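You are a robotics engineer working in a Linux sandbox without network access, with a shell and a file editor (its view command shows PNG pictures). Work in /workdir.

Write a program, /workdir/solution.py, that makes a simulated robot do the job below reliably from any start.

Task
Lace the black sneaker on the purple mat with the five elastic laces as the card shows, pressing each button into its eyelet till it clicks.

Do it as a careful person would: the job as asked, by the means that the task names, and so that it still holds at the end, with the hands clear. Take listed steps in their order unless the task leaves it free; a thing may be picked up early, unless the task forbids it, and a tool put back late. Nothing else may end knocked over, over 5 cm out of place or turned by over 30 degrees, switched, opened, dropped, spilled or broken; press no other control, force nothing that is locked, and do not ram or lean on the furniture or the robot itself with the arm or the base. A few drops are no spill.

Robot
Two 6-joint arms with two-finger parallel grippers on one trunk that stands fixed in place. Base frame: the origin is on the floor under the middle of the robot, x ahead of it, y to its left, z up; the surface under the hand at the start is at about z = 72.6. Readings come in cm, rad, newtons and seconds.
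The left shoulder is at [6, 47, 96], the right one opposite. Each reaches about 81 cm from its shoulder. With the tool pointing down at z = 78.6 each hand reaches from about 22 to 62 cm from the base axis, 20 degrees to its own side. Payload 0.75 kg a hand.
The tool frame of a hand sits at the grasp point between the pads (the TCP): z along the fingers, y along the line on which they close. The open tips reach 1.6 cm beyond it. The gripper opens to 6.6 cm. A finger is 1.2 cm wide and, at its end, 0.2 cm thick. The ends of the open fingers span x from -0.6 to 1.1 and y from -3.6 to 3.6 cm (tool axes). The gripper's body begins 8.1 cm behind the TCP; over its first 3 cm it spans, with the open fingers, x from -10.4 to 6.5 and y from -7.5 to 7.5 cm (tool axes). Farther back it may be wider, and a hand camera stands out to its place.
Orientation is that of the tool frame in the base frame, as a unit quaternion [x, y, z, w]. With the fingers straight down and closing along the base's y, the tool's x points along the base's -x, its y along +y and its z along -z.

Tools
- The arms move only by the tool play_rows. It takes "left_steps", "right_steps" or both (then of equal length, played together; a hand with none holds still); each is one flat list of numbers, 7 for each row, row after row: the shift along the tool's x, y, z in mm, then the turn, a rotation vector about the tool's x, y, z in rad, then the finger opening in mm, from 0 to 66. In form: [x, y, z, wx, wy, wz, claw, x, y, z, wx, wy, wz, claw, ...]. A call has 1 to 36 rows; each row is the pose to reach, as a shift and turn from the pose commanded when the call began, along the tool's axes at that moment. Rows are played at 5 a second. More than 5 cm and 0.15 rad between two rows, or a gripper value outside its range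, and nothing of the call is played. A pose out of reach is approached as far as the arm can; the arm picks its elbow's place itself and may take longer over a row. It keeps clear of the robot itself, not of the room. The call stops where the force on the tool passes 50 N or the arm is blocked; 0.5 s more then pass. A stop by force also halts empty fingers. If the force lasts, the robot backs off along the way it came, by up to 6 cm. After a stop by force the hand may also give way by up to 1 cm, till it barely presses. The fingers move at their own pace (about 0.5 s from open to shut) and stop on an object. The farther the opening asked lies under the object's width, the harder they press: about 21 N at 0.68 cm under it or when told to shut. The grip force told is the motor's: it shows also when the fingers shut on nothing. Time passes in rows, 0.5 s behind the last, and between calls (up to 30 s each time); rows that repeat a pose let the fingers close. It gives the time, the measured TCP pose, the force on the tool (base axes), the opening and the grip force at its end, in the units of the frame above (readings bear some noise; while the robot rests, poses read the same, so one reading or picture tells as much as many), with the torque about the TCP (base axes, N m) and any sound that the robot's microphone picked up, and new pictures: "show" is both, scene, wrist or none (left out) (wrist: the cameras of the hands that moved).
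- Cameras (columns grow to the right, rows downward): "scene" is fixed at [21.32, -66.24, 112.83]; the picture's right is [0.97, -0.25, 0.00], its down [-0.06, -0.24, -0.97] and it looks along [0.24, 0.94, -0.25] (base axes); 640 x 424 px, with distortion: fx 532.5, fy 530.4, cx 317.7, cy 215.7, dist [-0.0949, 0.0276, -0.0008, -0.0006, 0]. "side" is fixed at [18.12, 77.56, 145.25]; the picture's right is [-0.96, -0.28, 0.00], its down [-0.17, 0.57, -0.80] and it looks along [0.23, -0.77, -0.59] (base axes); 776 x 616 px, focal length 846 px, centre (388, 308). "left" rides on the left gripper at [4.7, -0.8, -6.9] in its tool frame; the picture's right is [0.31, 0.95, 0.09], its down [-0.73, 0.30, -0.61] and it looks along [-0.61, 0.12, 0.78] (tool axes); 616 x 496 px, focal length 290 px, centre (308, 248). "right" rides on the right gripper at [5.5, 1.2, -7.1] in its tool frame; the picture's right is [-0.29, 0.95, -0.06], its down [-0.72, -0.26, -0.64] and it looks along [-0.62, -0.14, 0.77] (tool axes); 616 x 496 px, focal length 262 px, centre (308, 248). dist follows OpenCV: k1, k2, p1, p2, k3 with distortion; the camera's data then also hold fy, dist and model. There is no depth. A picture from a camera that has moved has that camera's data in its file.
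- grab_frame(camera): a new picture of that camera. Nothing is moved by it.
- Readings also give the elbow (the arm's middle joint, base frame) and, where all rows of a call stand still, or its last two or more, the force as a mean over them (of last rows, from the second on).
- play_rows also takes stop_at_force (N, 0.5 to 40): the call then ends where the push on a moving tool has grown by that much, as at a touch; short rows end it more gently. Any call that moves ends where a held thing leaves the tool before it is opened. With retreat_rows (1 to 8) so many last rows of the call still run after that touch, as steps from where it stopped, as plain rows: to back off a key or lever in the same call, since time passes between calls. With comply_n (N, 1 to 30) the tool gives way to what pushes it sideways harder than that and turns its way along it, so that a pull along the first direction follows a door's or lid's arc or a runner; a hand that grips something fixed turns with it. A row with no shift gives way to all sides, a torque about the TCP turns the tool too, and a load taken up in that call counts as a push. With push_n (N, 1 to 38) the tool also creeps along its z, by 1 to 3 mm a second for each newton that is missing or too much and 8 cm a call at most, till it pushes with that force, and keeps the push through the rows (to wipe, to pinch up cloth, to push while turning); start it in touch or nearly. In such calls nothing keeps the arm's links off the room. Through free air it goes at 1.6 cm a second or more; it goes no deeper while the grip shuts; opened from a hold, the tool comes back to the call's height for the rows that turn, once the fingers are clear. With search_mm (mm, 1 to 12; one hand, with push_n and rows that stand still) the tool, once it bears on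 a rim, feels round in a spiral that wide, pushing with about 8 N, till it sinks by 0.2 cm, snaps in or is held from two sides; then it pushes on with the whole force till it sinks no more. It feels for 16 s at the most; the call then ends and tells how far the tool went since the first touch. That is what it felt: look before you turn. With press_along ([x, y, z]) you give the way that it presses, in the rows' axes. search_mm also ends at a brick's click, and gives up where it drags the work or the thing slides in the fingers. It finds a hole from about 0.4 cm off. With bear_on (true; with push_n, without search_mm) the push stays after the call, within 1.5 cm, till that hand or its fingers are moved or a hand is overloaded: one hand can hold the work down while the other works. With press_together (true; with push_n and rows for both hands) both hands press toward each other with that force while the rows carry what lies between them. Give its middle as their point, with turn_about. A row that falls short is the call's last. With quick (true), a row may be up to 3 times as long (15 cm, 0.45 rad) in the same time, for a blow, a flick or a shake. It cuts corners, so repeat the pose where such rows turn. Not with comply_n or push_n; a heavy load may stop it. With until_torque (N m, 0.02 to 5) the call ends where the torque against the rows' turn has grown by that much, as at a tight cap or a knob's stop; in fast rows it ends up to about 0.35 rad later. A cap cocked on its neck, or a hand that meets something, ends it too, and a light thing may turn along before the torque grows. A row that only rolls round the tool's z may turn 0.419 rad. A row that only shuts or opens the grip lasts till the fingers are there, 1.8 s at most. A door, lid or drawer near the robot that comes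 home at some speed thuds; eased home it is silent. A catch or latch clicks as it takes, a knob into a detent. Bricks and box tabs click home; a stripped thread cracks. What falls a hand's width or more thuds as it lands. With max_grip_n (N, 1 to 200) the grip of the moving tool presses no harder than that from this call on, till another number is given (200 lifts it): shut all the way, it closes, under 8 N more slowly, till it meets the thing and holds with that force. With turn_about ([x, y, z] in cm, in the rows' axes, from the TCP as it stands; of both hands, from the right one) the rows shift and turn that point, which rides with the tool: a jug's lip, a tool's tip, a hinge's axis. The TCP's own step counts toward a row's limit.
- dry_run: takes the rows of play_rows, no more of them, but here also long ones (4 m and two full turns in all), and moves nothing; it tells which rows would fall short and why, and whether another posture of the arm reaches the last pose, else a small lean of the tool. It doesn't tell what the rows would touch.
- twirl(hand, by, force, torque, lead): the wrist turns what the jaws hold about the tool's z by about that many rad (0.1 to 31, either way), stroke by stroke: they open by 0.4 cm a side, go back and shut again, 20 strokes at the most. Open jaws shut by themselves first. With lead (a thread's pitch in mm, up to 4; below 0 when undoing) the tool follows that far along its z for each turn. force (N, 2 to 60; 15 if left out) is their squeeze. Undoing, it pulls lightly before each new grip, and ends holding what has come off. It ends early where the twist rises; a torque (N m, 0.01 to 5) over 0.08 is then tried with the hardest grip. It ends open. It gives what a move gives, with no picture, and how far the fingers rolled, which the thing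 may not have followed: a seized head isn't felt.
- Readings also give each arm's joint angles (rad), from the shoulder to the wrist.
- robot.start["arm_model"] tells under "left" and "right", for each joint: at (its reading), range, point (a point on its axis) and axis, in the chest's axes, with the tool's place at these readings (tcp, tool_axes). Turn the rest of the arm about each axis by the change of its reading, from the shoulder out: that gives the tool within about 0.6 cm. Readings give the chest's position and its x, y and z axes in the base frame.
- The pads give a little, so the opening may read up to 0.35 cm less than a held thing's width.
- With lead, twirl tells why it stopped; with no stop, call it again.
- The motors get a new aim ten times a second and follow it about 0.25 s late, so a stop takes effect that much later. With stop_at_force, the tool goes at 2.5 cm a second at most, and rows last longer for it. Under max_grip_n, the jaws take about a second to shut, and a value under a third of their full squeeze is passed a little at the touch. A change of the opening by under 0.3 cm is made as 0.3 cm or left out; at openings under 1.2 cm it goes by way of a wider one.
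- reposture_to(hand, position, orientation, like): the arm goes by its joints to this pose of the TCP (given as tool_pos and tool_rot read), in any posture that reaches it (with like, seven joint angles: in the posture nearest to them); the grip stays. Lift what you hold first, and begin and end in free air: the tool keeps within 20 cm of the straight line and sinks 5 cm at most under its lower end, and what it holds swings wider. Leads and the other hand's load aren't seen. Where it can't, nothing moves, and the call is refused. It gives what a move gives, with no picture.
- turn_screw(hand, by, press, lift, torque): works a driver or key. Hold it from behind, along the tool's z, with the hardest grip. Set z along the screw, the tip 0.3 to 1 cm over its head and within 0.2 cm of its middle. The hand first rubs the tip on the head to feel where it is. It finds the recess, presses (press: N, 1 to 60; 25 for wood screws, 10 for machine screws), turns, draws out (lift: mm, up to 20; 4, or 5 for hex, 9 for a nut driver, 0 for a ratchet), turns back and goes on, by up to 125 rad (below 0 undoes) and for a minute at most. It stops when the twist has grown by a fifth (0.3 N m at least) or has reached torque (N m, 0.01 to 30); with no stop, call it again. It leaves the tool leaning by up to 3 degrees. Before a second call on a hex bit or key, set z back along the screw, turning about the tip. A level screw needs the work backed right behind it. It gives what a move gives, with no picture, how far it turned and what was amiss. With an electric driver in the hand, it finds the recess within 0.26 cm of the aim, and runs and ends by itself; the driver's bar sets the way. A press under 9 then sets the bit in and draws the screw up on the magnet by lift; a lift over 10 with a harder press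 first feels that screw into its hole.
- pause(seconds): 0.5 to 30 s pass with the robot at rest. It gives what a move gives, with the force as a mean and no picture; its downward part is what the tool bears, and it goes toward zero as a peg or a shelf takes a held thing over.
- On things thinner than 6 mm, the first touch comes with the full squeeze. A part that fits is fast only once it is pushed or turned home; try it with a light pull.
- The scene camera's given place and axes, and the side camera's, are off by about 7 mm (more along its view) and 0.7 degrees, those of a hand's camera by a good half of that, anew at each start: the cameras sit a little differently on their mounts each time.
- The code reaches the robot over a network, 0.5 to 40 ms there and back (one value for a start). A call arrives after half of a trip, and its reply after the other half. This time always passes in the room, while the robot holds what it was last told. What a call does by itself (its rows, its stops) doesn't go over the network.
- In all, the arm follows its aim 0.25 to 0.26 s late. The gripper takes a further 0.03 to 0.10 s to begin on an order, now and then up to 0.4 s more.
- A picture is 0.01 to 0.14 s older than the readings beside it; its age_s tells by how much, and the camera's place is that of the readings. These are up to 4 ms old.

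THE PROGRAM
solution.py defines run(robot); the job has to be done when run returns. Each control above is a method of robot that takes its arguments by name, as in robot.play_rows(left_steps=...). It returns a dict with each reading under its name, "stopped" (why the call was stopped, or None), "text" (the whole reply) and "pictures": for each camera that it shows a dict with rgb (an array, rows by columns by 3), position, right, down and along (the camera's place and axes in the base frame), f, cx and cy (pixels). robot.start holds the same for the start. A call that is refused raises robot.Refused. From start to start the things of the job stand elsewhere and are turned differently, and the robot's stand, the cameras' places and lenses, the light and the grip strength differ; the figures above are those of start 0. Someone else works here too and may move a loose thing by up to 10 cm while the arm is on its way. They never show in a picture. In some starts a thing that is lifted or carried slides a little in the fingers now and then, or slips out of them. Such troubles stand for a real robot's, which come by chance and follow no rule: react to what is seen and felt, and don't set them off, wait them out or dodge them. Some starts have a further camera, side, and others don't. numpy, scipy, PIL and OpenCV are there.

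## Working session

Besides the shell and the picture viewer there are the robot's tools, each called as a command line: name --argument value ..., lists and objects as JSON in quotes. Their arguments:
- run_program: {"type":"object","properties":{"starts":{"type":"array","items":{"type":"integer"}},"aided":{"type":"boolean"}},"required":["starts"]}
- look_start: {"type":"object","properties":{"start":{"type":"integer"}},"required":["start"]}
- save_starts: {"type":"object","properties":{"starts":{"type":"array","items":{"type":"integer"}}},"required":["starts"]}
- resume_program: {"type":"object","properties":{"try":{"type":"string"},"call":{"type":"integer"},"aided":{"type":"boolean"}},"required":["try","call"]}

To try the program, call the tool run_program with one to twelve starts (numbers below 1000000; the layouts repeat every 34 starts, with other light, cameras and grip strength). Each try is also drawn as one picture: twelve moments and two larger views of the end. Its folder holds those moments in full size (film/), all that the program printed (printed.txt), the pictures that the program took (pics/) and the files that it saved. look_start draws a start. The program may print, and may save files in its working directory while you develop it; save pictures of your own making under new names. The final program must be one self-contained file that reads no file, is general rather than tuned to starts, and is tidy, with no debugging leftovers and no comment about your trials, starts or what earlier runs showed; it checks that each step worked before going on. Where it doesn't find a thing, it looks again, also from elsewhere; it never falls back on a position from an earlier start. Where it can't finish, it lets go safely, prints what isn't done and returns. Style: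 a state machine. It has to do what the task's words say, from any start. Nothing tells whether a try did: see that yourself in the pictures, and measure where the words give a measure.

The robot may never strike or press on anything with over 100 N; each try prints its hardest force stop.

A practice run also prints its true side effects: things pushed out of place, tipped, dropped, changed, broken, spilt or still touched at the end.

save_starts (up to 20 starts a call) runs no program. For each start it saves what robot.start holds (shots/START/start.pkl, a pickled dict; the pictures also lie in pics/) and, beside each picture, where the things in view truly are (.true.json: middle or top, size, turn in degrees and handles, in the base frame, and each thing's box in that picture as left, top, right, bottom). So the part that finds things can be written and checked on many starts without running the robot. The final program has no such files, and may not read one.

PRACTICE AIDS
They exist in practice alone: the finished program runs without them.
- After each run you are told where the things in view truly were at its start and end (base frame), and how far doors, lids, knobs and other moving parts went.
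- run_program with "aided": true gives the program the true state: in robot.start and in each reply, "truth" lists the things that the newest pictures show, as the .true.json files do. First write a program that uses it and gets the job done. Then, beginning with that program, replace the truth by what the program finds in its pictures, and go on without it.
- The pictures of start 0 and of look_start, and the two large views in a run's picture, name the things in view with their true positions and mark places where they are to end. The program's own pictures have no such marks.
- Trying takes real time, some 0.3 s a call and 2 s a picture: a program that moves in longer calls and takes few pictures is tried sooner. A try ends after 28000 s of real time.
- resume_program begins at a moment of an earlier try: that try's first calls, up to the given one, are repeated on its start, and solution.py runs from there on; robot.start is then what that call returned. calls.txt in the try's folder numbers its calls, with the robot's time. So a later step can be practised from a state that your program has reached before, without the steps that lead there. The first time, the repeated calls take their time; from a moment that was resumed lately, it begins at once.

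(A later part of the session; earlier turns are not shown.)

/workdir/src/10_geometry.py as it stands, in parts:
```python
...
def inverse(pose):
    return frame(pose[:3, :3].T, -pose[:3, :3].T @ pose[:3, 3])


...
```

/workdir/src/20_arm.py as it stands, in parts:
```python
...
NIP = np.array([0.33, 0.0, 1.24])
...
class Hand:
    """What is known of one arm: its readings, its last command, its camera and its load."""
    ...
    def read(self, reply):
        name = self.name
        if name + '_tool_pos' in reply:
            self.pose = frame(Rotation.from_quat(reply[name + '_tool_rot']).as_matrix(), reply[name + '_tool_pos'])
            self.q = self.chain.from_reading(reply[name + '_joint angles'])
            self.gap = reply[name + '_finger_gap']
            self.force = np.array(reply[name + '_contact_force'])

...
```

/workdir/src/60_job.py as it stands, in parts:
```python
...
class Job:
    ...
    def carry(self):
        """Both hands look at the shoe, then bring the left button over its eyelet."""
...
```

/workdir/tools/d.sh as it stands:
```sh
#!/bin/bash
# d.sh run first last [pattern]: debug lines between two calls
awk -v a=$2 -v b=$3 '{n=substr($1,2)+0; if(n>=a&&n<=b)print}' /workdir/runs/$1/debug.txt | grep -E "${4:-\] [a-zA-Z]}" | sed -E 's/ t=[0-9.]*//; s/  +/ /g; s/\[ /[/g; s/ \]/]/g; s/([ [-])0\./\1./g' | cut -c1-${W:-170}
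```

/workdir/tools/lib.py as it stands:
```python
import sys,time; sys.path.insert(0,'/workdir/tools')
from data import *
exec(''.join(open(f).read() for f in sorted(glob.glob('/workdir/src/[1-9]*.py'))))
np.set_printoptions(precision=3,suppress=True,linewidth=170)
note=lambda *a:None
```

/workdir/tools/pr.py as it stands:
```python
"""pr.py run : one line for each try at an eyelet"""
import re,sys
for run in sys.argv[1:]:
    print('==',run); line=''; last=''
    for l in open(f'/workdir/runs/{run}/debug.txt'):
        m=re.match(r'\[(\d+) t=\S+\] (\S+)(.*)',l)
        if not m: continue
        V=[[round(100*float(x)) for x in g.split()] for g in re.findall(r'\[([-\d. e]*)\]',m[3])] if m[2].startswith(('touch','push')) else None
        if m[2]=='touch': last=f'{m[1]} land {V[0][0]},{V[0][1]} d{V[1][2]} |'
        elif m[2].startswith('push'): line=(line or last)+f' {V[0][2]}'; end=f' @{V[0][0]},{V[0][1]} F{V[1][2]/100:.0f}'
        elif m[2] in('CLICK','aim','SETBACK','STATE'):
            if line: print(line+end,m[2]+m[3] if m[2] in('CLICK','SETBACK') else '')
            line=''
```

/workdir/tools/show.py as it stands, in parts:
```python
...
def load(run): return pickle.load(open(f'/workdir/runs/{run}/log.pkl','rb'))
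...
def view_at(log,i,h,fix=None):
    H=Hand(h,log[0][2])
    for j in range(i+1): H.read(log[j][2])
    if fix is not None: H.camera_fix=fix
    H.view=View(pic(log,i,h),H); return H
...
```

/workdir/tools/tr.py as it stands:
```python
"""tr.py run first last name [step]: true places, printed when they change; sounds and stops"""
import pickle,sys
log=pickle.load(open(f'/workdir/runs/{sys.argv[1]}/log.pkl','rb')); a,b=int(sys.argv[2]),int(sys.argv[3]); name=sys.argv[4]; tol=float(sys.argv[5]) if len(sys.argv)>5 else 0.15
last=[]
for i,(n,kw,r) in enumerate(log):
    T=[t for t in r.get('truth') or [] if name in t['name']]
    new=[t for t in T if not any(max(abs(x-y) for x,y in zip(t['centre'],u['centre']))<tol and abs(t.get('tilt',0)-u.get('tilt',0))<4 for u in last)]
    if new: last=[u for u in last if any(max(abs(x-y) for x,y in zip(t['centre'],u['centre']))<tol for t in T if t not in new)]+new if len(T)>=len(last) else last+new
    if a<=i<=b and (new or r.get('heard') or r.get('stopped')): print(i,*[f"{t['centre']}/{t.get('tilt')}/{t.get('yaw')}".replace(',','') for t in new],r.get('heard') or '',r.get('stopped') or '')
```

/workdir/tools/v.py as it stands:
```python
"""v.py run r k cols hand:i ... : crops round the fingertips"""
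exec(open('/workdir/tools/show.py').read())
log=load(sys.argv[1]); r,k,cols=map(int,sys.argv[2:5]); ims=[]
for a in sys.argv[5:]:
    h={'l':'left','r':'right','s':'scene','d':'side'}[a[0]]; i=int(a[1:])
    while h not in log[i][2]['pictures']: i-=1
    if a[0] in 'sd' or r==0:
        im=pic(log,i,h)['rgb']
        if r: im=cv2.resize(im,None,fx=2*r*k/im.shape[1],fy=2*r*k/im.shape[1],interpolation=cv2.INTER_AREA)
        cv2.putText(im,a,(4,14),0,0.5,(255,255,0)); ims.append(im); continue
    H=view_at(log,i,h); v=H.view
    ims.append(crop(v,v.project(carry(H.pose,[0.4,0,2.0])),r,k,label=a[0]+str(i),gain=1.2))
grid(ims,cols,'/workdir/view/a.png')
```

```bash
cd /workdir; python3 tools/pr.py 017_start38 | cut -c1-110 | head -16; python3 tools/tr.py 017_start38 0 310 sneaker 1.5; python3 tools/pr.py 017_start36 | cut -c1-110 | head -22;  python3 tools/tr.py 017_start36 0 400 sneaker 0.7
```

```text
== 017_start38
44 land 4,2 d12 | 20 25 28 @4,1 F19 SETBACK the eyelet is not where it was
61 land 6,-10 d4 | 17 26 33 40 72 @-5,0 F20 CLICK 4 0
79 land -14,20 d7 | 14 28 34 38 40 42 77 @-7,-4 F25 CLICK 8 0
117 land 1,2 d-22 | 2 3 3 @18,2 F17 
126 land 5,1 d4 | 15 19 34 38 40 42 75 @-6,-1 F25 CLICK 3 1
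145 land -6,11 d18 | 26 33 38 @-12,3 F18 SETBACK the eyelet is not where it was
164 land 5,9 d-1 | 23 23 23 @-3,5 F16 
173 land -6,1 d10 | 29 39 44 51 56 71 72 75 @-12,-8 F33 SETBACK the eyelet is not where it was
193 land 10,-4 d36 | 63 71 69 68 195 @31,-64 F3 SETBACK a move was stopped (stopped in row 7 (right hand): the
223 land -14,-7 d17 | 18 19 @-31,-15 F15 
232 land -21,6 d15 | 17 25 41 44 46 48 46 48 @-22,-1 F34 SETBACK the eyelet is not where it was
252 land 3,7 d7 | 25 28 29 @-20,-11 F17 
262 land -11,1 d1 | 19 20 18 @-27,-13 F17 
270 land 3,-9 d7 | 24 25 23 @-26,-20 F19 
282 land -6,-2 d16 | 18 17 35 41 47 62 61 64 @-18,-4 F36 SETBACK the eyelet is not where it was
0 [42.4 1.8 78.7]/0/-171.0  
66 snap 
86 snap 
133 snap 
157 [42.6 0.3 78.7]/0/-169.0  
187 [42.1 -1.9 79.2]/8/-165.0  
188 [41.9 -4.1 79.4]/10/-159.0  
189 [41.6 -4.8 79.2]/6/-162.0  
192 [41.7 -4.9 79.4]/10/-160.0  
193 [42.3 -4.8 79.7]/16/-158.0  
198 [41.9 -3.7 78.7]/0/-155.0  
199  stopped in row 7 (right hand): the arm was blocked; the commanded pose is now the measured one
233 [43.4 -3.5 78.7]/0/-154.0  
247 [45.2 -5.7 78.7]/2/-154.0  
285 [46.4 -4.2 78.7]/0/-151.0  
296 [47.3 -6.0 79.2]/7/-159.0  
297 [47.2 -7.2 78.7]/0/-164.0  
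300  stopped in row 3 (right hand): the arm was blocked; the commanded pose is now the measured one
305 [46.1 -8.8 78.6]/1/-171.0  
306 [45.7 -10.8 79.0]/5/-173.0  
308 [45.5 -10.7 79.3]/9/-178.0  
310 [46.0 -9.7 78.6]/2/-174.0  
== 017_start36
32 land 4,-8 d14 | 34 27 @-5,2 F13 
42 land -4,-4 d8 | 18 58 @-20,8 F13 CLICK 4 1
56 land -3,21 d11 | 9 15 @-23,28 F18 
65 land 2,-1 d-9 | 6 7 10 @1,-17 F20 
73 land 1,-14 d18 | 24 36 73 @-17,2 F17 CLICK 8 2
107 land -2,-10 d-2 | 0 42 73 @2,0 F16 CLICK 3 0
121 land -4,23 d30 | 31 37 @-58,18 F13 
129 land -7,9 d-14 | 30 77 @52,-61 F6 
136 land 1,-11 d29 | 46 67 91 @-27,-1 F16 CLICK 9 2
266 land -4,-21 d11 | 17 27 33 45 64 93 93 94 @-25,-22 F36 
279 land 38,20 d35 | 97 102 99 93 94 103 99 94 @8,19 F35 
293 land 42,2 d31 | 116 @44,34 F6 
300 land 12,-18 d42 | 101 95 99 91 98 97 99 94 @1,4 F36 
317 land -6,-10 d3 | 77 99 97 95 94 100 99 100 @16,26 F33 
334 land -9,-11 d13 | 98 101 91 95 97 95 95 97 @3,23 F34 
349 land 8,4 d9 | 70 105 101 103 102 103 101 104 @21,34 F35 
365 land -14,-12 d11 | 100 100 101 98 93 94 94 94 @-1,25 F34 
381 land -7,4 d21 | 91 95 97 97 99 95 97 98 @-6,37 F32 SETBACK the button does not click
446 land -29,-18 d-58 | 15 120 @75,84 F7 
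454 land -4,-10 d13 | 92 101 103 103 103 104 104 103 @5,10 F31 
470 land 4,4 d8 | 72 105 @47,49 F10 
0 [41.8 -15.8 77.7]/0/177.0  
44 snap 
76 snap 
110 snap 
139 snap 
355 [42.3 -16.6 77.7]/0/178.0  
```

```bash
cd /workdir; cat > tools/tt.py <<'EOF'
"""tt.py run hand first last: the true button nearest to the fingers, in the tool frame"""
exec(open('/workdir/tools/show.py').read())
log=load(sys.argv[1]); h=sys.argv[2]; H=Hand(h,log[0][2]); T=[]
for i,(n,kw,r) in enumerate(log[:int(sys.argv[4])+1]):
    H.read(r); T=[t for t in r.get('truth') or [] if 'button' in t['name']]
    if i>=int(sys.argv[3]) and T:
        P=carry(inverse(H.pose),[t['centre'] for t in T]); ref=P[k] if 0 else globals().get('ref',NIP); k=np.linalg.norm(P-ref,axis=1).argmin(); ref=P[k]; t=T[k]
        with np.printoptions(precision=2): print(i,t['centre'],t['tilt'],P[k],H.gap,r[h+'_grip_force'],H.force.round(),r.get('heard') or '')
EOF
python3 tools/tt.py 017_start38 right 171 184; python3 tools/tt.py 017_start41 right 430 441; python3 tools/tt.py 017_start36 left 262 276
python3 tools/v.py 017_start38 50 3 4 r173 r178 r179 r181; cp view/a.png view/b.png;  python3 tools/v.py 017_start36 50 3 4 l263 l267 l270 l274; cp view/a.png view/c.png; python3 tools/v.py 017_start41 50 3 4 r431 r438 r439 r440; python3 -c "
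import cv2,numpy as np; cv2.imwrite('view/a.png',np.vstack([cv2.imread(f'view/{n}.png') for n in 'bac']))"
```

```text
171 [45.0, -2.4, 83.9] 42 [ 0.7  -0.3   1.63] 0.96 32.8 [-2. -2.  2.] 
172 [44.9, -2.4, 83.5] 42 [ 0.73 -0.35  1.65] 0.96 33.4 [-8. -7.  4.] 
173 [45.2, -2.1, 83.4] 42 [ 0.78 -0.28  1.71] 0.96 33.2 [-10.  -8.   4.] 
174 [45.3, -2.1, 83.2] 42 [ 0.75 -0.3   1.64] 0.96 32.9 [-11. -12.   9.] 
175 [45.2, -2.0, 83.1] 42 [ 0.77 -0.35  1.63] 0.96 32.9 [-12. -14.  16.] 
176 [45.3, -1.9, 83.1] 42 [ 0.72 -0.29  1.63] 0.96 32.7 [-12. -15.  18.] 
177 [45.3, -1.8, 83.0] 42 [ 0.74 -0.3   1.68] 0.96 33.5 [ -5. -12.  21.] 
178 [45.3, -1.8, 83.0] 42 [ 0.73 -0.31  1.62] 0.96 33.2 [-15. -19.  23.] 
179 [45.3, -1.7, 82.9] 43 [ 0.71 -0.32  1.62] 0.96 32.8 [ -6. -12.  25.] 
180 [45.3, -1.7, 82.9] 43 [ 0.71 -0.33  1.6 ] 0.96 32.6 [-12. -19.  29.] 
181 [45.3, -1.7, 82.9] 43 [ 0.7  -0.34  1.54] 0.96 32.7 [ -7. -17.  33.] 
182 [44.7, -3.2, 82.9] 41 [ 0.72 -0.33  1.68] 0.96 32.7 [12. 13. -6.] 
183 [44.7, -3.2, 82.9] 41 [ 0.73 -0.33  1.67] 0.96 32.7 [12. 12. -6.] 
184 [44.7, -3.2, 82.9] 41 [ 0.73 -0.32  1.68] 0.96 32.7 [11. 12. -5.] 
430 [36.1, -2.8, 81.9] 25 [ 0.24 -0.29  1.36] 0.95 33.1 [ -6. -11.   4.] 
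431 [36.2, -2.8, 81.9] 24 [ 0.2  -0.28  1.33] 0.95 32.1 [ -7. -10.   4.] 
432 [36.2, -2.8, 81.8] 24 [ 0.26 -0.3   1.36] 0.95 33.1 [ -6. -11.   8.] 
433 [36.2, -2.8, 81.7] 24 [ 0.23 -0.32  1.25] 0.95 33.3 [-10. -18.  14.] 
434 [36.2, -2.8, 81.7] 24 [ 0.23 -0.32  1.24] 0.95 33.0 [ -9. -14.  20.] 
435 [36.2, -2.8, 81.6] 24 [ 0.24 -0.36  1.28] 0.95 33.1 [-10. -16.  20.] 
436 [36.2, -2.7, 81.6] 24 [ 0.28 -0.29  1.27] 0.95 32.7 [ -8. -12.  24.] 
437 [36.3, -2.7, 81.6] 24 [ 0.18 -0.28  1.28] 0.95 33.0 [ -7. -12.  27.] 
438 [36.3, -2.7, 81.5] 24 [ 0.18 -0.33  1.34] 0.95 33.3 [ -6. -10.  31.] 
439 [36.3, -2.6, 81.4] 24 [ 0.2  -0.26  1.3 ] 0.95 33.6 [ -8. -15.  32.] 
440 [35.6, -3.8, 81.5] 22 [ 0.27 -0.29  1.36] 0.95 32.9 [ 9. 14. -9.] 
441 [35.6, -3.8, 81.5] 22 [ 0.28 -0.3   1.38] 0.95 33.0 [10. 14. -9.] 
262 [39.8, -13.2, 81.9] 22 [0.53 0.89 1.84] 0.96 21.0 [-7. 17.  4.] 
263 [40.0, -13.2, 81.7] 22 [0.46 0.94 1.77] 0.96 20.7 [-9. 15.  5.] 
264 [40.2, -13.4, 81.7] 23 [0.48 0.93 1.81] 0.96 21.0 [-9. 17.  5.] 
265 [40.3, -13.4, 81.7] 23 [0.45 0.96 1.81] 0.96 21.2 [-11.  19.   5.] 
266 [40.3, -13.4, 81.7] 23 [0.45 0.96 1.81] 0.96 20.8 [-10.  20.   6.] 
267 [40.3, -13.5, 81.7] 20 [0.5  0.91 1.74] 0.96 21.6 [-9. 16. 12.] 
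268 [40.4, -13.5, 81.7] 17 [0.55 0.94 1.63] 0.96 20.7 [-6.  9. 14.] 
269 [40.4, -13.5, 81.8] 16 [0.49 0.93 1.49] 0.96 21.2 [-8. 16. 18.] 
270 [40.5, -13.5, 81.8] 15 [0.41 0.97 1.43] 0.96 21.0 [-8. 18. 20.] 
271 [40.5, -13.5, 81.7] 16 [0.32 0.98 1.37] 0.98 21.3 [-10.  15.  23.] 
272 [40.4, -13.5, 81.7] 20 [0.12 0.96 1.11] 0.96 21.0 [-11.  18.  25.] 
273 [40.4, -13.5, 81.7] 20 [0.12 0.96 1.11] 0.96 21.2 [-6. 11. 30.] 
274 [40.4, -13.5, 81.7] 20 [0.12 0.97 1.1 ] 0.96 21.2 [-6.  6. 36.] 
275 [39.7, -12.9, 83.7] 18 [0.18 0.87 1.13] 0.96 21.2 [  7. -20.  -5.] 
276 [39.7, -12.7, 83.4] 18 [0.16 0.94 1.07] 0.96 20.9 [-1.  1.  4.] 
```

View /workdir/view/a.png

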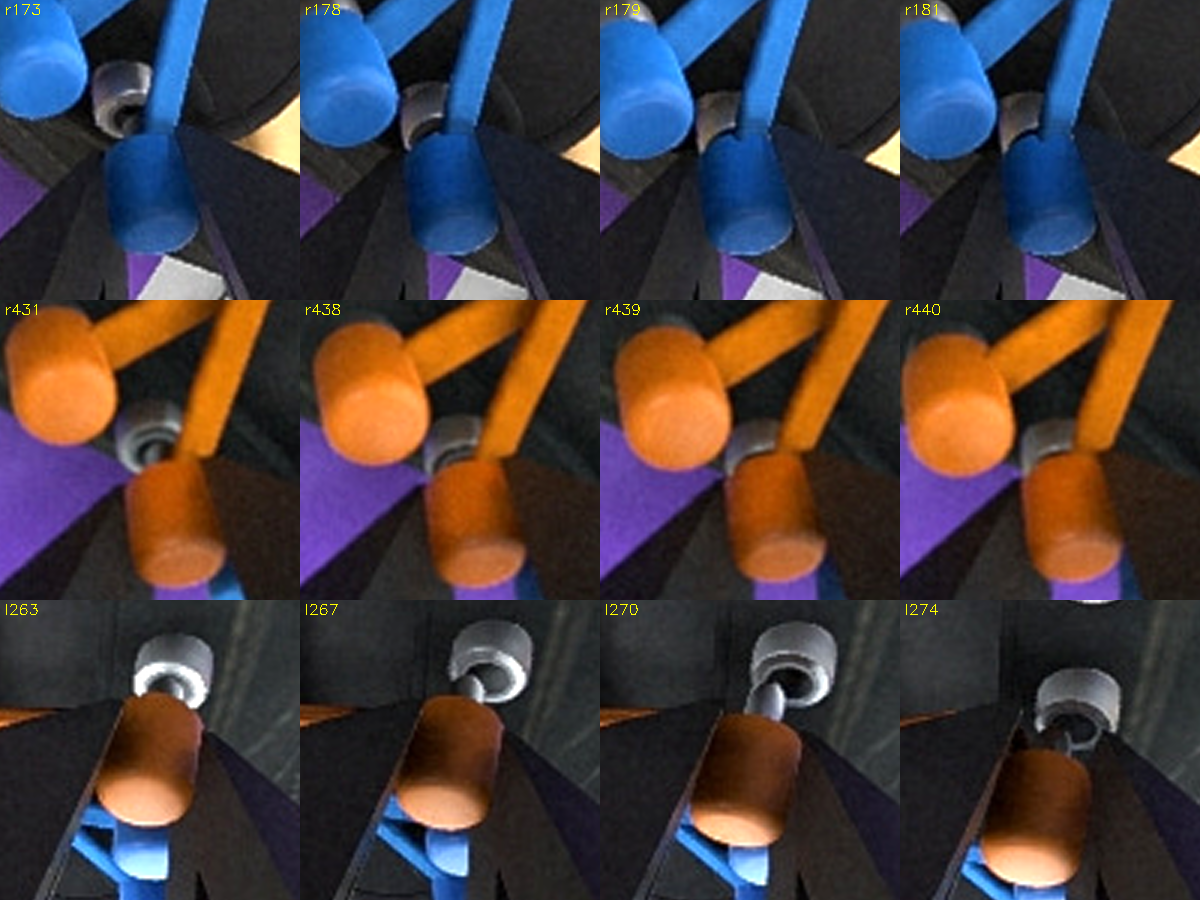

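```bash
cd /workdir; cat > tools/t_click.py <<'EOF'
exec(open('/workdir/tools/show.py').read())
import re
for run in sys.argv[1:]:
    log=load(run); print(run); lines=open(f'/workdir/runs/{run}/debug.txt').read()
    for m in re.finditer(r'\[(\d+) t=\S+\] CLICK (\d)',lines):
        i,k=int(m[1]),int(m[2]); h='left' if k<5 else 'right'
        lev=re.search(rf'\[{i} t=\S+\] push(\d+)',lines)[1]
        j=max(int(x) for x in re.findall(r'\[(\d+) t=\S+\] (?:touch|enter)',lines[:m.start()]))
        def near(i,P):
            T=[t for t in log[i][2].get('truth') or [] if 'button' in t['name']]; t=min(T,key=lambda t:np.linalg.norm(np.array(t['centre'])-P)); return t
        H=view_at(log,i,h); t=near(i,carry(H.pose,NIP)); P=np.array(t['centre']); ts=[near(j,P),near(i-1,P),t,near(i+3,P)]
        F=lambda i:np.array(log[i][2][h+'_contact_force'])
        print(' ',k,'lev',lev,'grip',round(log[i][2][h+'_grip_force']),'tilt',[t['tilt'] for t in ts],'yaw',[round(t.get('yaw',0)) for t in ts],'dz',round(ts[1]['centre'][2]-ts[0]['centre'][2],1),round(ts[2]['centre'][2]-ts[1]['centre'][2],1),round(ts[3]['centre'][2]-ts[2]['centre'][2],1),'F',F(j).round(),F(i-1).round(),F(i).round())
EOF
python3 tools/t_click.py 017_start45 017_start41 017_start38 017_start63 017_start35 017_start36| sed -E 's/  +/ /g; s/\. / /g; s/\.\]/]/g; s/,//g'; python3 -c "
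import pickle; l=pickle.load(open('/workdir/runs/017_start35/log.pkl','rb')); print([t for t in l[33][2]['truth'] if 'blue' in t['name']][:3])"
```

```text
017_start45
 4 lev 21 grip 33 tilt [34 35 35 33] yaw [-55 -55 -55 -55] dz -0.2 -0.3 0.0 F [-10 12 6] [-7 11 23] [-5 11 20]
 8 lev 13 grip 33 tilt [33 33 34 33] yaw [-4 -3 -3 -3] dz -0.1 -0.3 0.0 F [-8 -7 11] [-10 -14 17] [-6 -9 17]
 3 lev 17 grip 33 tilt [29 29 29 28] yaw [-58 -58 -58 -58] dz -0.5 -0.1 0.0 F [-12 16 9] [-7 12 17] [-9 13 21]
 9 lev 25 grip 33 tilt [37 37 37 37] yaw [53 52 52 52] dz -0.5 -0.1 0.0 F [-7 -6 4] [-11 -12 24] [-7 -8 20]
 2 lev 29 grip 33 tilt [23 24 24 20] yaw [-105 -105 -104 -105] dz -0.5 -0.1 0.1 F [-12 14 8] [-4 4 25] [-1 -3 27]
 6 lev 29 grip 33 tilt [18 18 18 17] yaw [141 141 141 141] dz -0.3 -0.2 -0.1 F [-6 -7 5] [-6 -6 27] [ 0 -2 25]
 1 lev 21 grip 33 tilt [19 19 20 19] yaw [-81 -81 -81 -81] dz -0.5 -0.3 -0.1 F [-6 11 4] [-6 12 21] [-6 11 21]
 7 lev 21 grip 33 tilt [22 22 22 22] yaw [-23 -23 -23 -23] dz -0.4 -0.3 0.0 F [-3 -4 4] [ -9 -12 22] [-7 -9 22]
 0 lev 29 grip 33 tilt [11 12 12 12] yaw [-80 -80 -80 -79] dz -0.3 -0.3 0.0 F [-5 6 -1] [-2 -1 25] [ 0 -0 26]
 5 lev 13 grip 33 tilt [15 15 15 15] yaw [-5 -5 -5 -5] dz -0.4 -0.1 0.0 F [-6 -8 8] [ -6 -10 15] [-7 -7 19]
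017_start41
 4 lev 21 grip 32 tilt [35 36 37 36] yaw [-59 -58 -58 -58] dz -0.4 -0.2 0.0 F [-6 6 8] [-12 18 20] [-8 13 23]
 8 lev 25 grip 33 tilt [34 34 35 34] yaw [-21 -20 -20 -20] dz -0.3 -0.3 0.0 F [3 4 8] [-7 -9 24] [-3 -9 21]
 3 lev 21 grip 33 tilt [28 29 30 29] yaw [-56 -56 -56 -56] dz -0.3 -0.3 0.0 F [-7 10 6] [-7 10 22] [-5 7 21]
 9 lev 25 grip 32 tilt [38 38 38 38] yaw [68 68 67 67] dz -0.4 -0.1 0.0 F [ -8 -10 7] [ -9 -13 23] [-6 -9 22]
 2 lev 21 grip 33 tilt [21 22 22 21] yaw [-80 -80 -80 -80] dz -0.4 -0.2 0.0 F [-5 7 4] [-9 12 21] [-4 5 21]
 6 lev 29 grip 34 tilt [18 18 18 18] yaw [27 26 26 26] dz -0.4 -0.3 0.0 F [ -6 -12 4] [-8 -9 26] [-4 -5 26]
 1 lev 21 grip 33 tilt [17 17 17 15] yaw [-71 -71 -71 -71] dz -0.2 -0.3 -0.1 F [-3 4 9] [-6 6 25] [-3 5 22]
017_start38
 4 lev 21 grip 33 tilt [35 35 35 35] yaw [-41 -40 -40 -40] dz -0.2 -0.3 0.0 F [-10 9 5] [-14 18 21] [-7 10 20]
 8 lev 29 grip 32 tilt [35 35 36 35] yaw [26 26 25 26] dz -0.5 -0.2 0.0 F [-9 -9 3] [ -6 -12 27] [-3 -9 25]
 3 lev 29 grip 33 tilt [34 33 33 33] yaw [-40 -40 -40 -40] dz 0.0 0.0 0.0 F [-9 9 6] [-12 15 28] [-4 5 25]
017_start63
 4 lev 9 grip 33 tilt [35 36 36 32] yaw [-71 -71 -71 -73] dz -0.3 -0.3 0.0 F [-12 16 3] [-11 19 6] [-10 18 11]
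 8 lev 9 grip 33 tilt [38 38 38 36] yaw [-14 -13 -13 -13] dz -0.2 -0.3 0.0 F [-7 -2 6] [-6 -6 9] [-4 -4 10]
 3 lev 13 grip 33 tilt [30 30 30 30] yaw [-83 -84 -84 -84] dz -0.3 -0.3 0.0 F [-11 18 4] [-1 4 13] [-2 6 13]
 9 lev 9 grip 33 tilt [41 41 41 41] yaw [-14 -14 -14 -14] dz -0.2 -0.2 0.0 F [-9 -4 6] [-6 -5 10] [-4 -5 9]
 2 lev 9 grip 33 tilt [21 21 21 21] yaw [-107 -107 -107 -107] dz -0.2 -0.4 0.0 F [-9 18 4] [-9 19 8] [-4 11 10]
 6 lev 13 grip 33 tilt [19 19 19 18] yaw [-60 -60 -60 -59] dz -0.6 -0.1 0.0 F [-6 -5 3] [-4 -2 8] [-3 -2 14]
 1 lev 9 grip 33 tilt [18 18 18 14] yaw [-93 -93 -94 -91] dz -0.1 -0.5 0.3 F [-5 9 3] [-8 19 10] [-0 2 10]
 7 lev 13 grip 33 tilt [23 23 24 24] yaw [-63 -63 -63 -63] dz -0.6 -0.1 0.0 F [-1 0 5] [-4 -5 9] [-9 -5 19]
 0 lev 9 grip 34 tilt [14 14 14 12] yaw [-83 -83 -83 -83] dz -0.2 -0.4 0.0 F [-3 1 4] [ 0 -5 9] [-4 12 11]
 5 lev 13 grip 32 tilt [15 14 14 13] yaw [-37 -36 -36 -36] dz -0.4 -0.3 0.0 F [-10 -8 7] [-6 -4 11] [-8 -3 15]
017_start35
 4 lev 17 grip 33 tilt [32 33 33 33] yaw [-41 -41 -40 -40] dz -0.4 -0.2 0.0 F [-9 12 3] [-8 12 18] [-9 15 18]
 8 lev 17 grip 33 tilt [33 33 34 33] yaw [-4 -4 -4 -4] dz -0.3 -0.2 0.0 F [-6 -3 8] [-7 -9 17] [-10 -15 20]
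017_start36
 4 lev 9 grip 21 tilt [36 35 36 35] yaw [-81 -82 -82 -82] dz -0.2 -0.2 0.0 F [-14 24 6] [-11 20 10] [-6 12 13]
 8 lev 13 grip 21 tilt [34 34 34 34] yaw [-10 -10 -10 -10] dz -0.2 -0.2 0.0 F [-6 -3 6] [-6 -5 16] [-5 -5 17]
 3 lev 13 grip 21 tilt [30 28 28 28] yaw [-63 -64 -64 -63] dz -0.5 -0.2 0.0 F [-10 18 4] [-9 16 12] [-2 2 16]
 9 lev 13 grip 21 tilt [37 37 38 38] yaw [-11 -11 -11 -12] dz -0.2 -0.2 0.0 F [-6 -3 6] [-10 -7 12] [-8 -6 16]
[{'name': 'blue elastic lace', 'centre': [58.3, 8.9, 74.2], 'corners': [[57.9, 6.2, 74.2], [57.9, 6.2, 74.2], [58.7, 11.6, 74.2], [58.7, 11.6, 74.2]], 'top_z': 74.2}, {'name': 'blue lace button', 'centre': [58.7, 11.6, 74.0], 'size': [1.1, 1.1, 1.9], 'yaw': -98.0, 'tilt': 0, 'foot_top_z': [73.0, 74.9]}, {'name': 'blue lace button', 'centre': [57.9, 6.2, 74.0], 'size': [1.1, 1.1, 1.9], 'yaw': -98.0, 'tilt': 0, 'foot_top_z': [73.0, 74.9]}]
```

```bash
cd /workdir; (python3 tools/tt.py 017_start36 left 31 35; python3 tools/tt.py 017_start36 left 42 44; python3 tools/tt.py 017_start36 right 65 69;  python3 tools/tt.py 017_start36 right 73 76; python3 tools/tt.py 017_start36 left 107 110; python3 tools/tt.py 017_start36 right 136 139) | sed -E 's/  +/ /g; s/\. / /g; s/\.\]/]/g; s/,//g'; tools/d.sh 017_start36 143 258 "STATE|SETBACK|hang|grasped" | head -70
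```

```text
31 [43.7 -12.9 82.5] 35 [-0.18 0.78 1.73] 0.98 21.0 [-8 16 4] 
32 [43.9 -13.0 82.5] 35 [-0.22 0.78 1.65] 0.98 20.6 [-11 17 3] 
33 [43.9 -13.1 82.3] 36 [-0.22 0.79 1.69] 0.98 21.2 [-10 20 9] 
34 [43.9 -13.1 82.2] 36 [-0.21 0.82 1.63] 0.98 20.1 [-9 18 13] 
35 [43.4 -12.4 83.6] 34 [-0.12 0.73 1.6 ] 0.98 20.7 [ 7 -13 -5] 
42 [44.0 -13.1 82.4] 36 [-0.17 0.83 1.61] 0.98 20.9 [-14 24 6] 
43 [44.1 -13.2 82.2] 35 [-0.21 0.83 1.64] 0.98 20.7 [-11 20 10] 
44 [44.1 -13.4 82.0] 36 [-0.2 0.74 1.56] 0.98 21.3 [-6 12 13] snap
65 [41.6 -18.9 82.0] 34 [ 0.27 -0.45 1.29] 0.98 21.0 [2 2 6] 
66 [41.6 -18.9 81.9] 34 [ 0.23 -0.38 1.26] 0.98 21.3 [-7 -8 11] 
67 [41.6 -18.9 81.9] 33 [ 0.25 -0.39 1.21] 0.98 20.8 [-11 -9 21] 
68 [41.6 -18.9 81.9] 33 [ 0.28 -0.38 1.17] 0.98 21.4 [ -9 -10 20] 
69 [41.1 -19.2 82.9] 34 [ 0.29 -0.43 1.2 ] 0.98 21.1 [ 7 7 -2] 
73 [41.8 -18.9 81.9] 34 [ 0.24 -0.46 1.16] 0.98 20.9 [-6 -3 6] 
74 [41.8 -18.7 81.8] 34 [ 0.28 -0.44 1.24] 0.98 20.8 [-6 -4 11] 
75 [41.8 -18.6 81.7] 34 [ 0.25 -0.43 1.18] 0.98 21.2 [-6 -5 16] 
76 [41.8 -18.5 81.5] 34 [ 0.26 -0.45 1.14] 0.98 21.4 [-5 -5 17] snap
107 [42.1 -13.2 82.2] 30 [-0.1 0.9 1.76] 0.98 21.1 [-10 18 4] 
108 [42.1 -13.3 82.1] 29 [-0.01 0.89 1.8 ] 0.98 21.2 [-10 18 11] 
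109 [42.1 -13.3 81.7] 28 [-0.03 0.95 1.72] 0.98 20.5 [-9 16 12] 
110 [42.1 -13.5 81.5] 28 [-0.05 0.88 1.71] 0.98 21.3 [-2 2 16] snap
136 [43.7 -19.1 82.3] 37 [ 0.22 -0.4 1.39] 0.98 21.1 [-6 -3 6] 
137 [43.9 -18.9 82.2] 37 [ 0.19 -0.36 1.49] 0.98 21.0 [-5 -5 10] 
138 [43.9 -18.8 82.1] 37 [ 0.21 -0.38 1.39] 0.98 20.7 [-10 -7 12] 
139 [43.9 -18.6 81.9] 38 [ 0.2 -0.34 1.38] 0.98 21.1 [-8 -6 16] snap
[143] STATE choose
[143] STATE pick
[150] grasped left .96 [.38 -. 1.27] [. 21.92 .]
[151] STATE offer
[153] STATE catch
[154] hang [-.38 .59 .69] [1.11 -.52 5.2] [.72]
[155] hang [-. .06 -.19] [.54 -.16 1.52] [.48]
[156] hang [.06 -.35 -.27] [.39 -.1 .41] [.42]
[157] hang [. -.01 -.04] [-.16 -.14 -.06] [.38]
[157] SETBACK the hanging button is not in sight
[157] STATE recover
[161] STATE offer
[162] STATE catch
[163] hang [-1.18 1.92 .41] [.11 -1.01 6.26] [.71]
[164] hang [.12 .2 -.22] [.05 .28 1.46] [.52]
[165] hang [.21 -.46 -.48] [.47 .27 -.21] [.38]
[165] SETBACK the hanging button is not in sight
[165] STATE recover
[169] STATE offer
[170] STATE catch
[171] hang [-1.33 2.29 .73] [-.36 -.97 6.77] [.66]
[172] hang [-.11 .11 -.05] [.06 .16 1.31] [.4]
[173] hang [.26 -.17 -.4] [.41 .16 .38] [.35]
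[173] SETBACK the hanging button is not in sight
[173] STATE recover
[177] STATE offer
[178] STATE catch
[179] hang [-1.17 2. .34] [-.21 -.86 6.29] [.64]
[180] hang [.04 .25 -.03] [.08 .36 1.7] [.52]
[181] hang [-.06 .01 -.09] [.3 -.22 .72] [.48]
[182] hang [.14 -.16 -.23] [.07 -. -.25] [.5]
[183] hang [.09 -.19 -.12] [-.1 -.08 -.48] [.52]
[184] hang [-.09 .16 .18] [.02 -.05 .19] [.4]
[185] grasped right .72 [.37 -. 1.51] [. 21.26 .]
[187] STATE carry
[187] SETBACK a button has left the fingers
[187] STATE recover
[191] STATE offer
[192] STATE catch
[193] hang [.07 -.24 .26] [1.36 .11 3.97] [.62]
[194] hang [-.17 .34 -.16] [-.11 .08 1.25] [.38]
[194] SETBACK the hanging button is not in sight
[194] STATE recover
[198] STATE offer
[199] STATE catch
[200] hang [-1.29 2.18 .55] [-.52 -.97 6.26] [.67]
[201] hang [.26 -.12 -.44] [.36 .47 1.13] [.45]
[202] hang [-.09 .11 -.01] [-.1 -.35 .7] [.43]
[203] hang [.1 -.09 -.14] [-.06 .13 -.37] [.52]
[204] hang [-.07 .13 .03] [-.39 -.14 .08] [.5]
[205] hang [.1 -.27 .] [.28 -.11 .08] [.43]
[206] SETBACK the fingers have missed the button
[206] STATE recover
[210] STATE offer
[211] STATE catch
[212] hang [-1.3 2.17 .62] [-.45 -.95 6.39] [.76]
[213] hang [.2 .11 -.28] [.32 .46 1.63] [.42]
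[214] hang [-.05 .02 -.12] [.13 .07 .56] [.39]
[214] SETBACK the hanging button is not in sight
[214] STATE recover
[218] STATE offer
[219] STATE catch
[220] hang [-1.21 1.95 .38] [-.21 -.82 5.99] [.71]
[221] hang [-.13 .61 .13] [-.18 .07 1.89] [.4]
[222] hang [.08 -.07 -.02] [.25 .18 .69] [.39]
[222] SETBACK the hanging button is not in sight
[222] STATE recover
[226] STATE offer
[227] STATE catch
[228] hang [-1.23 2.06 .51] [-.32 -.86 6.46] [.73]
```

```bash
cd /workdir; ls; wc -l src/* tools/*; cat tools/mk.sh; cat tools/dbg.py
```

```text
old
pics
runs
shots
solution.py
src
start0
tools
view
    93 src/10_geometry.py
   284 src/20_arm.py
   228 src/30_vision.py
   253 src/40_find.py
   118 src/50_postures.py
   479 src/60_job.py
    87 tools/ba.py
    63 tools/base.py
     3 tools/d.sh
    13 tools/data.py
    40 tools/dbg.py
    18 tools/det0.py
    27 tools/e1.py
    24 tools/e2.py
    26 tools/e3.py
    36 tools/e4.py
    11 tools/e5.py
    35 tools/e6.py
    14 tools/e7.py
    52 tools/e8.py
    13 tools/e9.py
    85 tools/fing.py
    26 tools/kin.py
    27 tools/lag.py
     5 tools/lib.py
     3 tools/mk.sh
    93 tools/mock.py
    16 tools/mont.py
    22 tools/overview.py
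    21 tools/plot.py
    13 tools/pr.py
    29 tools/reach.py
    35 tools/rings.py
    34 tools/show.py
    12 tools/t1.py
     5 tools/t2.py
     7 tools/t3.py
    10 tools/t4.py
     7 tools/t5.py
    20 tools/t6.py
     5 tools/t7.py
    10 tools/t8.py
     9 tools/t_cal.py
    13 tools/t_click.py
    23 tools/t_col.py
    15 tools/t_find.py
    25 tools/t_held.py
    20 tools/t_path.py
    14 tools/t_plan.py
     8 tools/t_shoe.py
     9 tools/tr.py
     8 tools/tt.py
    13 tools/v.py
  2559 total
#!/bin/bash
# build an experiment: sources + debugging aids + the experiment file
cd /workdir; cat src/[1-9]*.py tools/dbg.py $1 > solution.py; python3 -c "import ast;ast.parse(open('solution.py').read())"


# ---- debugging aids (not part of the final program)
import pickle as _pickle, traceback as _traceback
def _slim(rep):
    rep = dict(rep)
    rep['pictures'] = {k: {**p, 'rgb': cv2.imencode('.jpg', np.ascontiguousarray(p['rgb'][..., ::-1]), [cv2.IMWRITE_JPEG_QUALITY, 93, cv2.IMWRITE_JPEG_SAMPLING_FACTOR, cv2.IMWRITE_JPEG_SAMPLING_FACTOR_444])[1]} for k, p in (rep.get('pictures') or {}).items()}
    return rep
class Spy:
    def __init__(self, robot):
        self._r = robot; self.start = robot.start; self.Refused = robot.Refused; self.log = [('start', {}, _slim(robot.start))]
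        self.f = open('debug.txt', 'w'); self.truth = robot.start.get('truth'); self.time = robot.start.get('time_s')
    def __getattr__(self, name):
        def call(**kw):
            rep = getattr(self._r, name)(**kw)
            self.log.append((name, kw, _slim(rep)))
            if isinstance(rep, dict) and rep.get('truth'): self.truth = rep['truth']
            if isinstance(rep, dict) and 'time_s' in rep: self.time = rep['time_s']
            return rep
        return call
    def note(self, *a):
        with np.printoptions(precision=2, suppress=True, linewidth=200):
            print(f'[{len(self.log)-1} t={self.time}]', *[round(x, 3) if isinstance(x, float) else x for x in a], file=self.f, flush=True)
    def save(self):
        _pickle.dump(self.log, open('log.pkl', 'wb'))
def truth_near(hand):
    B = [t for t in (SPY.truth or []) if 'button' in t['name']]
    if not B: return ''
    t = min(B, key=lambda t: np.linalg.norm(np.array(t['centre']) - carry(hand.pose, NIP)))
    return t['centre'], t['tilt']
experiment = run
def run(robot):
    global note, SPY
    SPY = spy = Spy(robot); note = spy.note
    try:
        experiment(spy)
    except Exception:
        note(_traceback.format_exc()); print(_traceback.format_exc()[-600:])
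    finally:
        spy.save()
```

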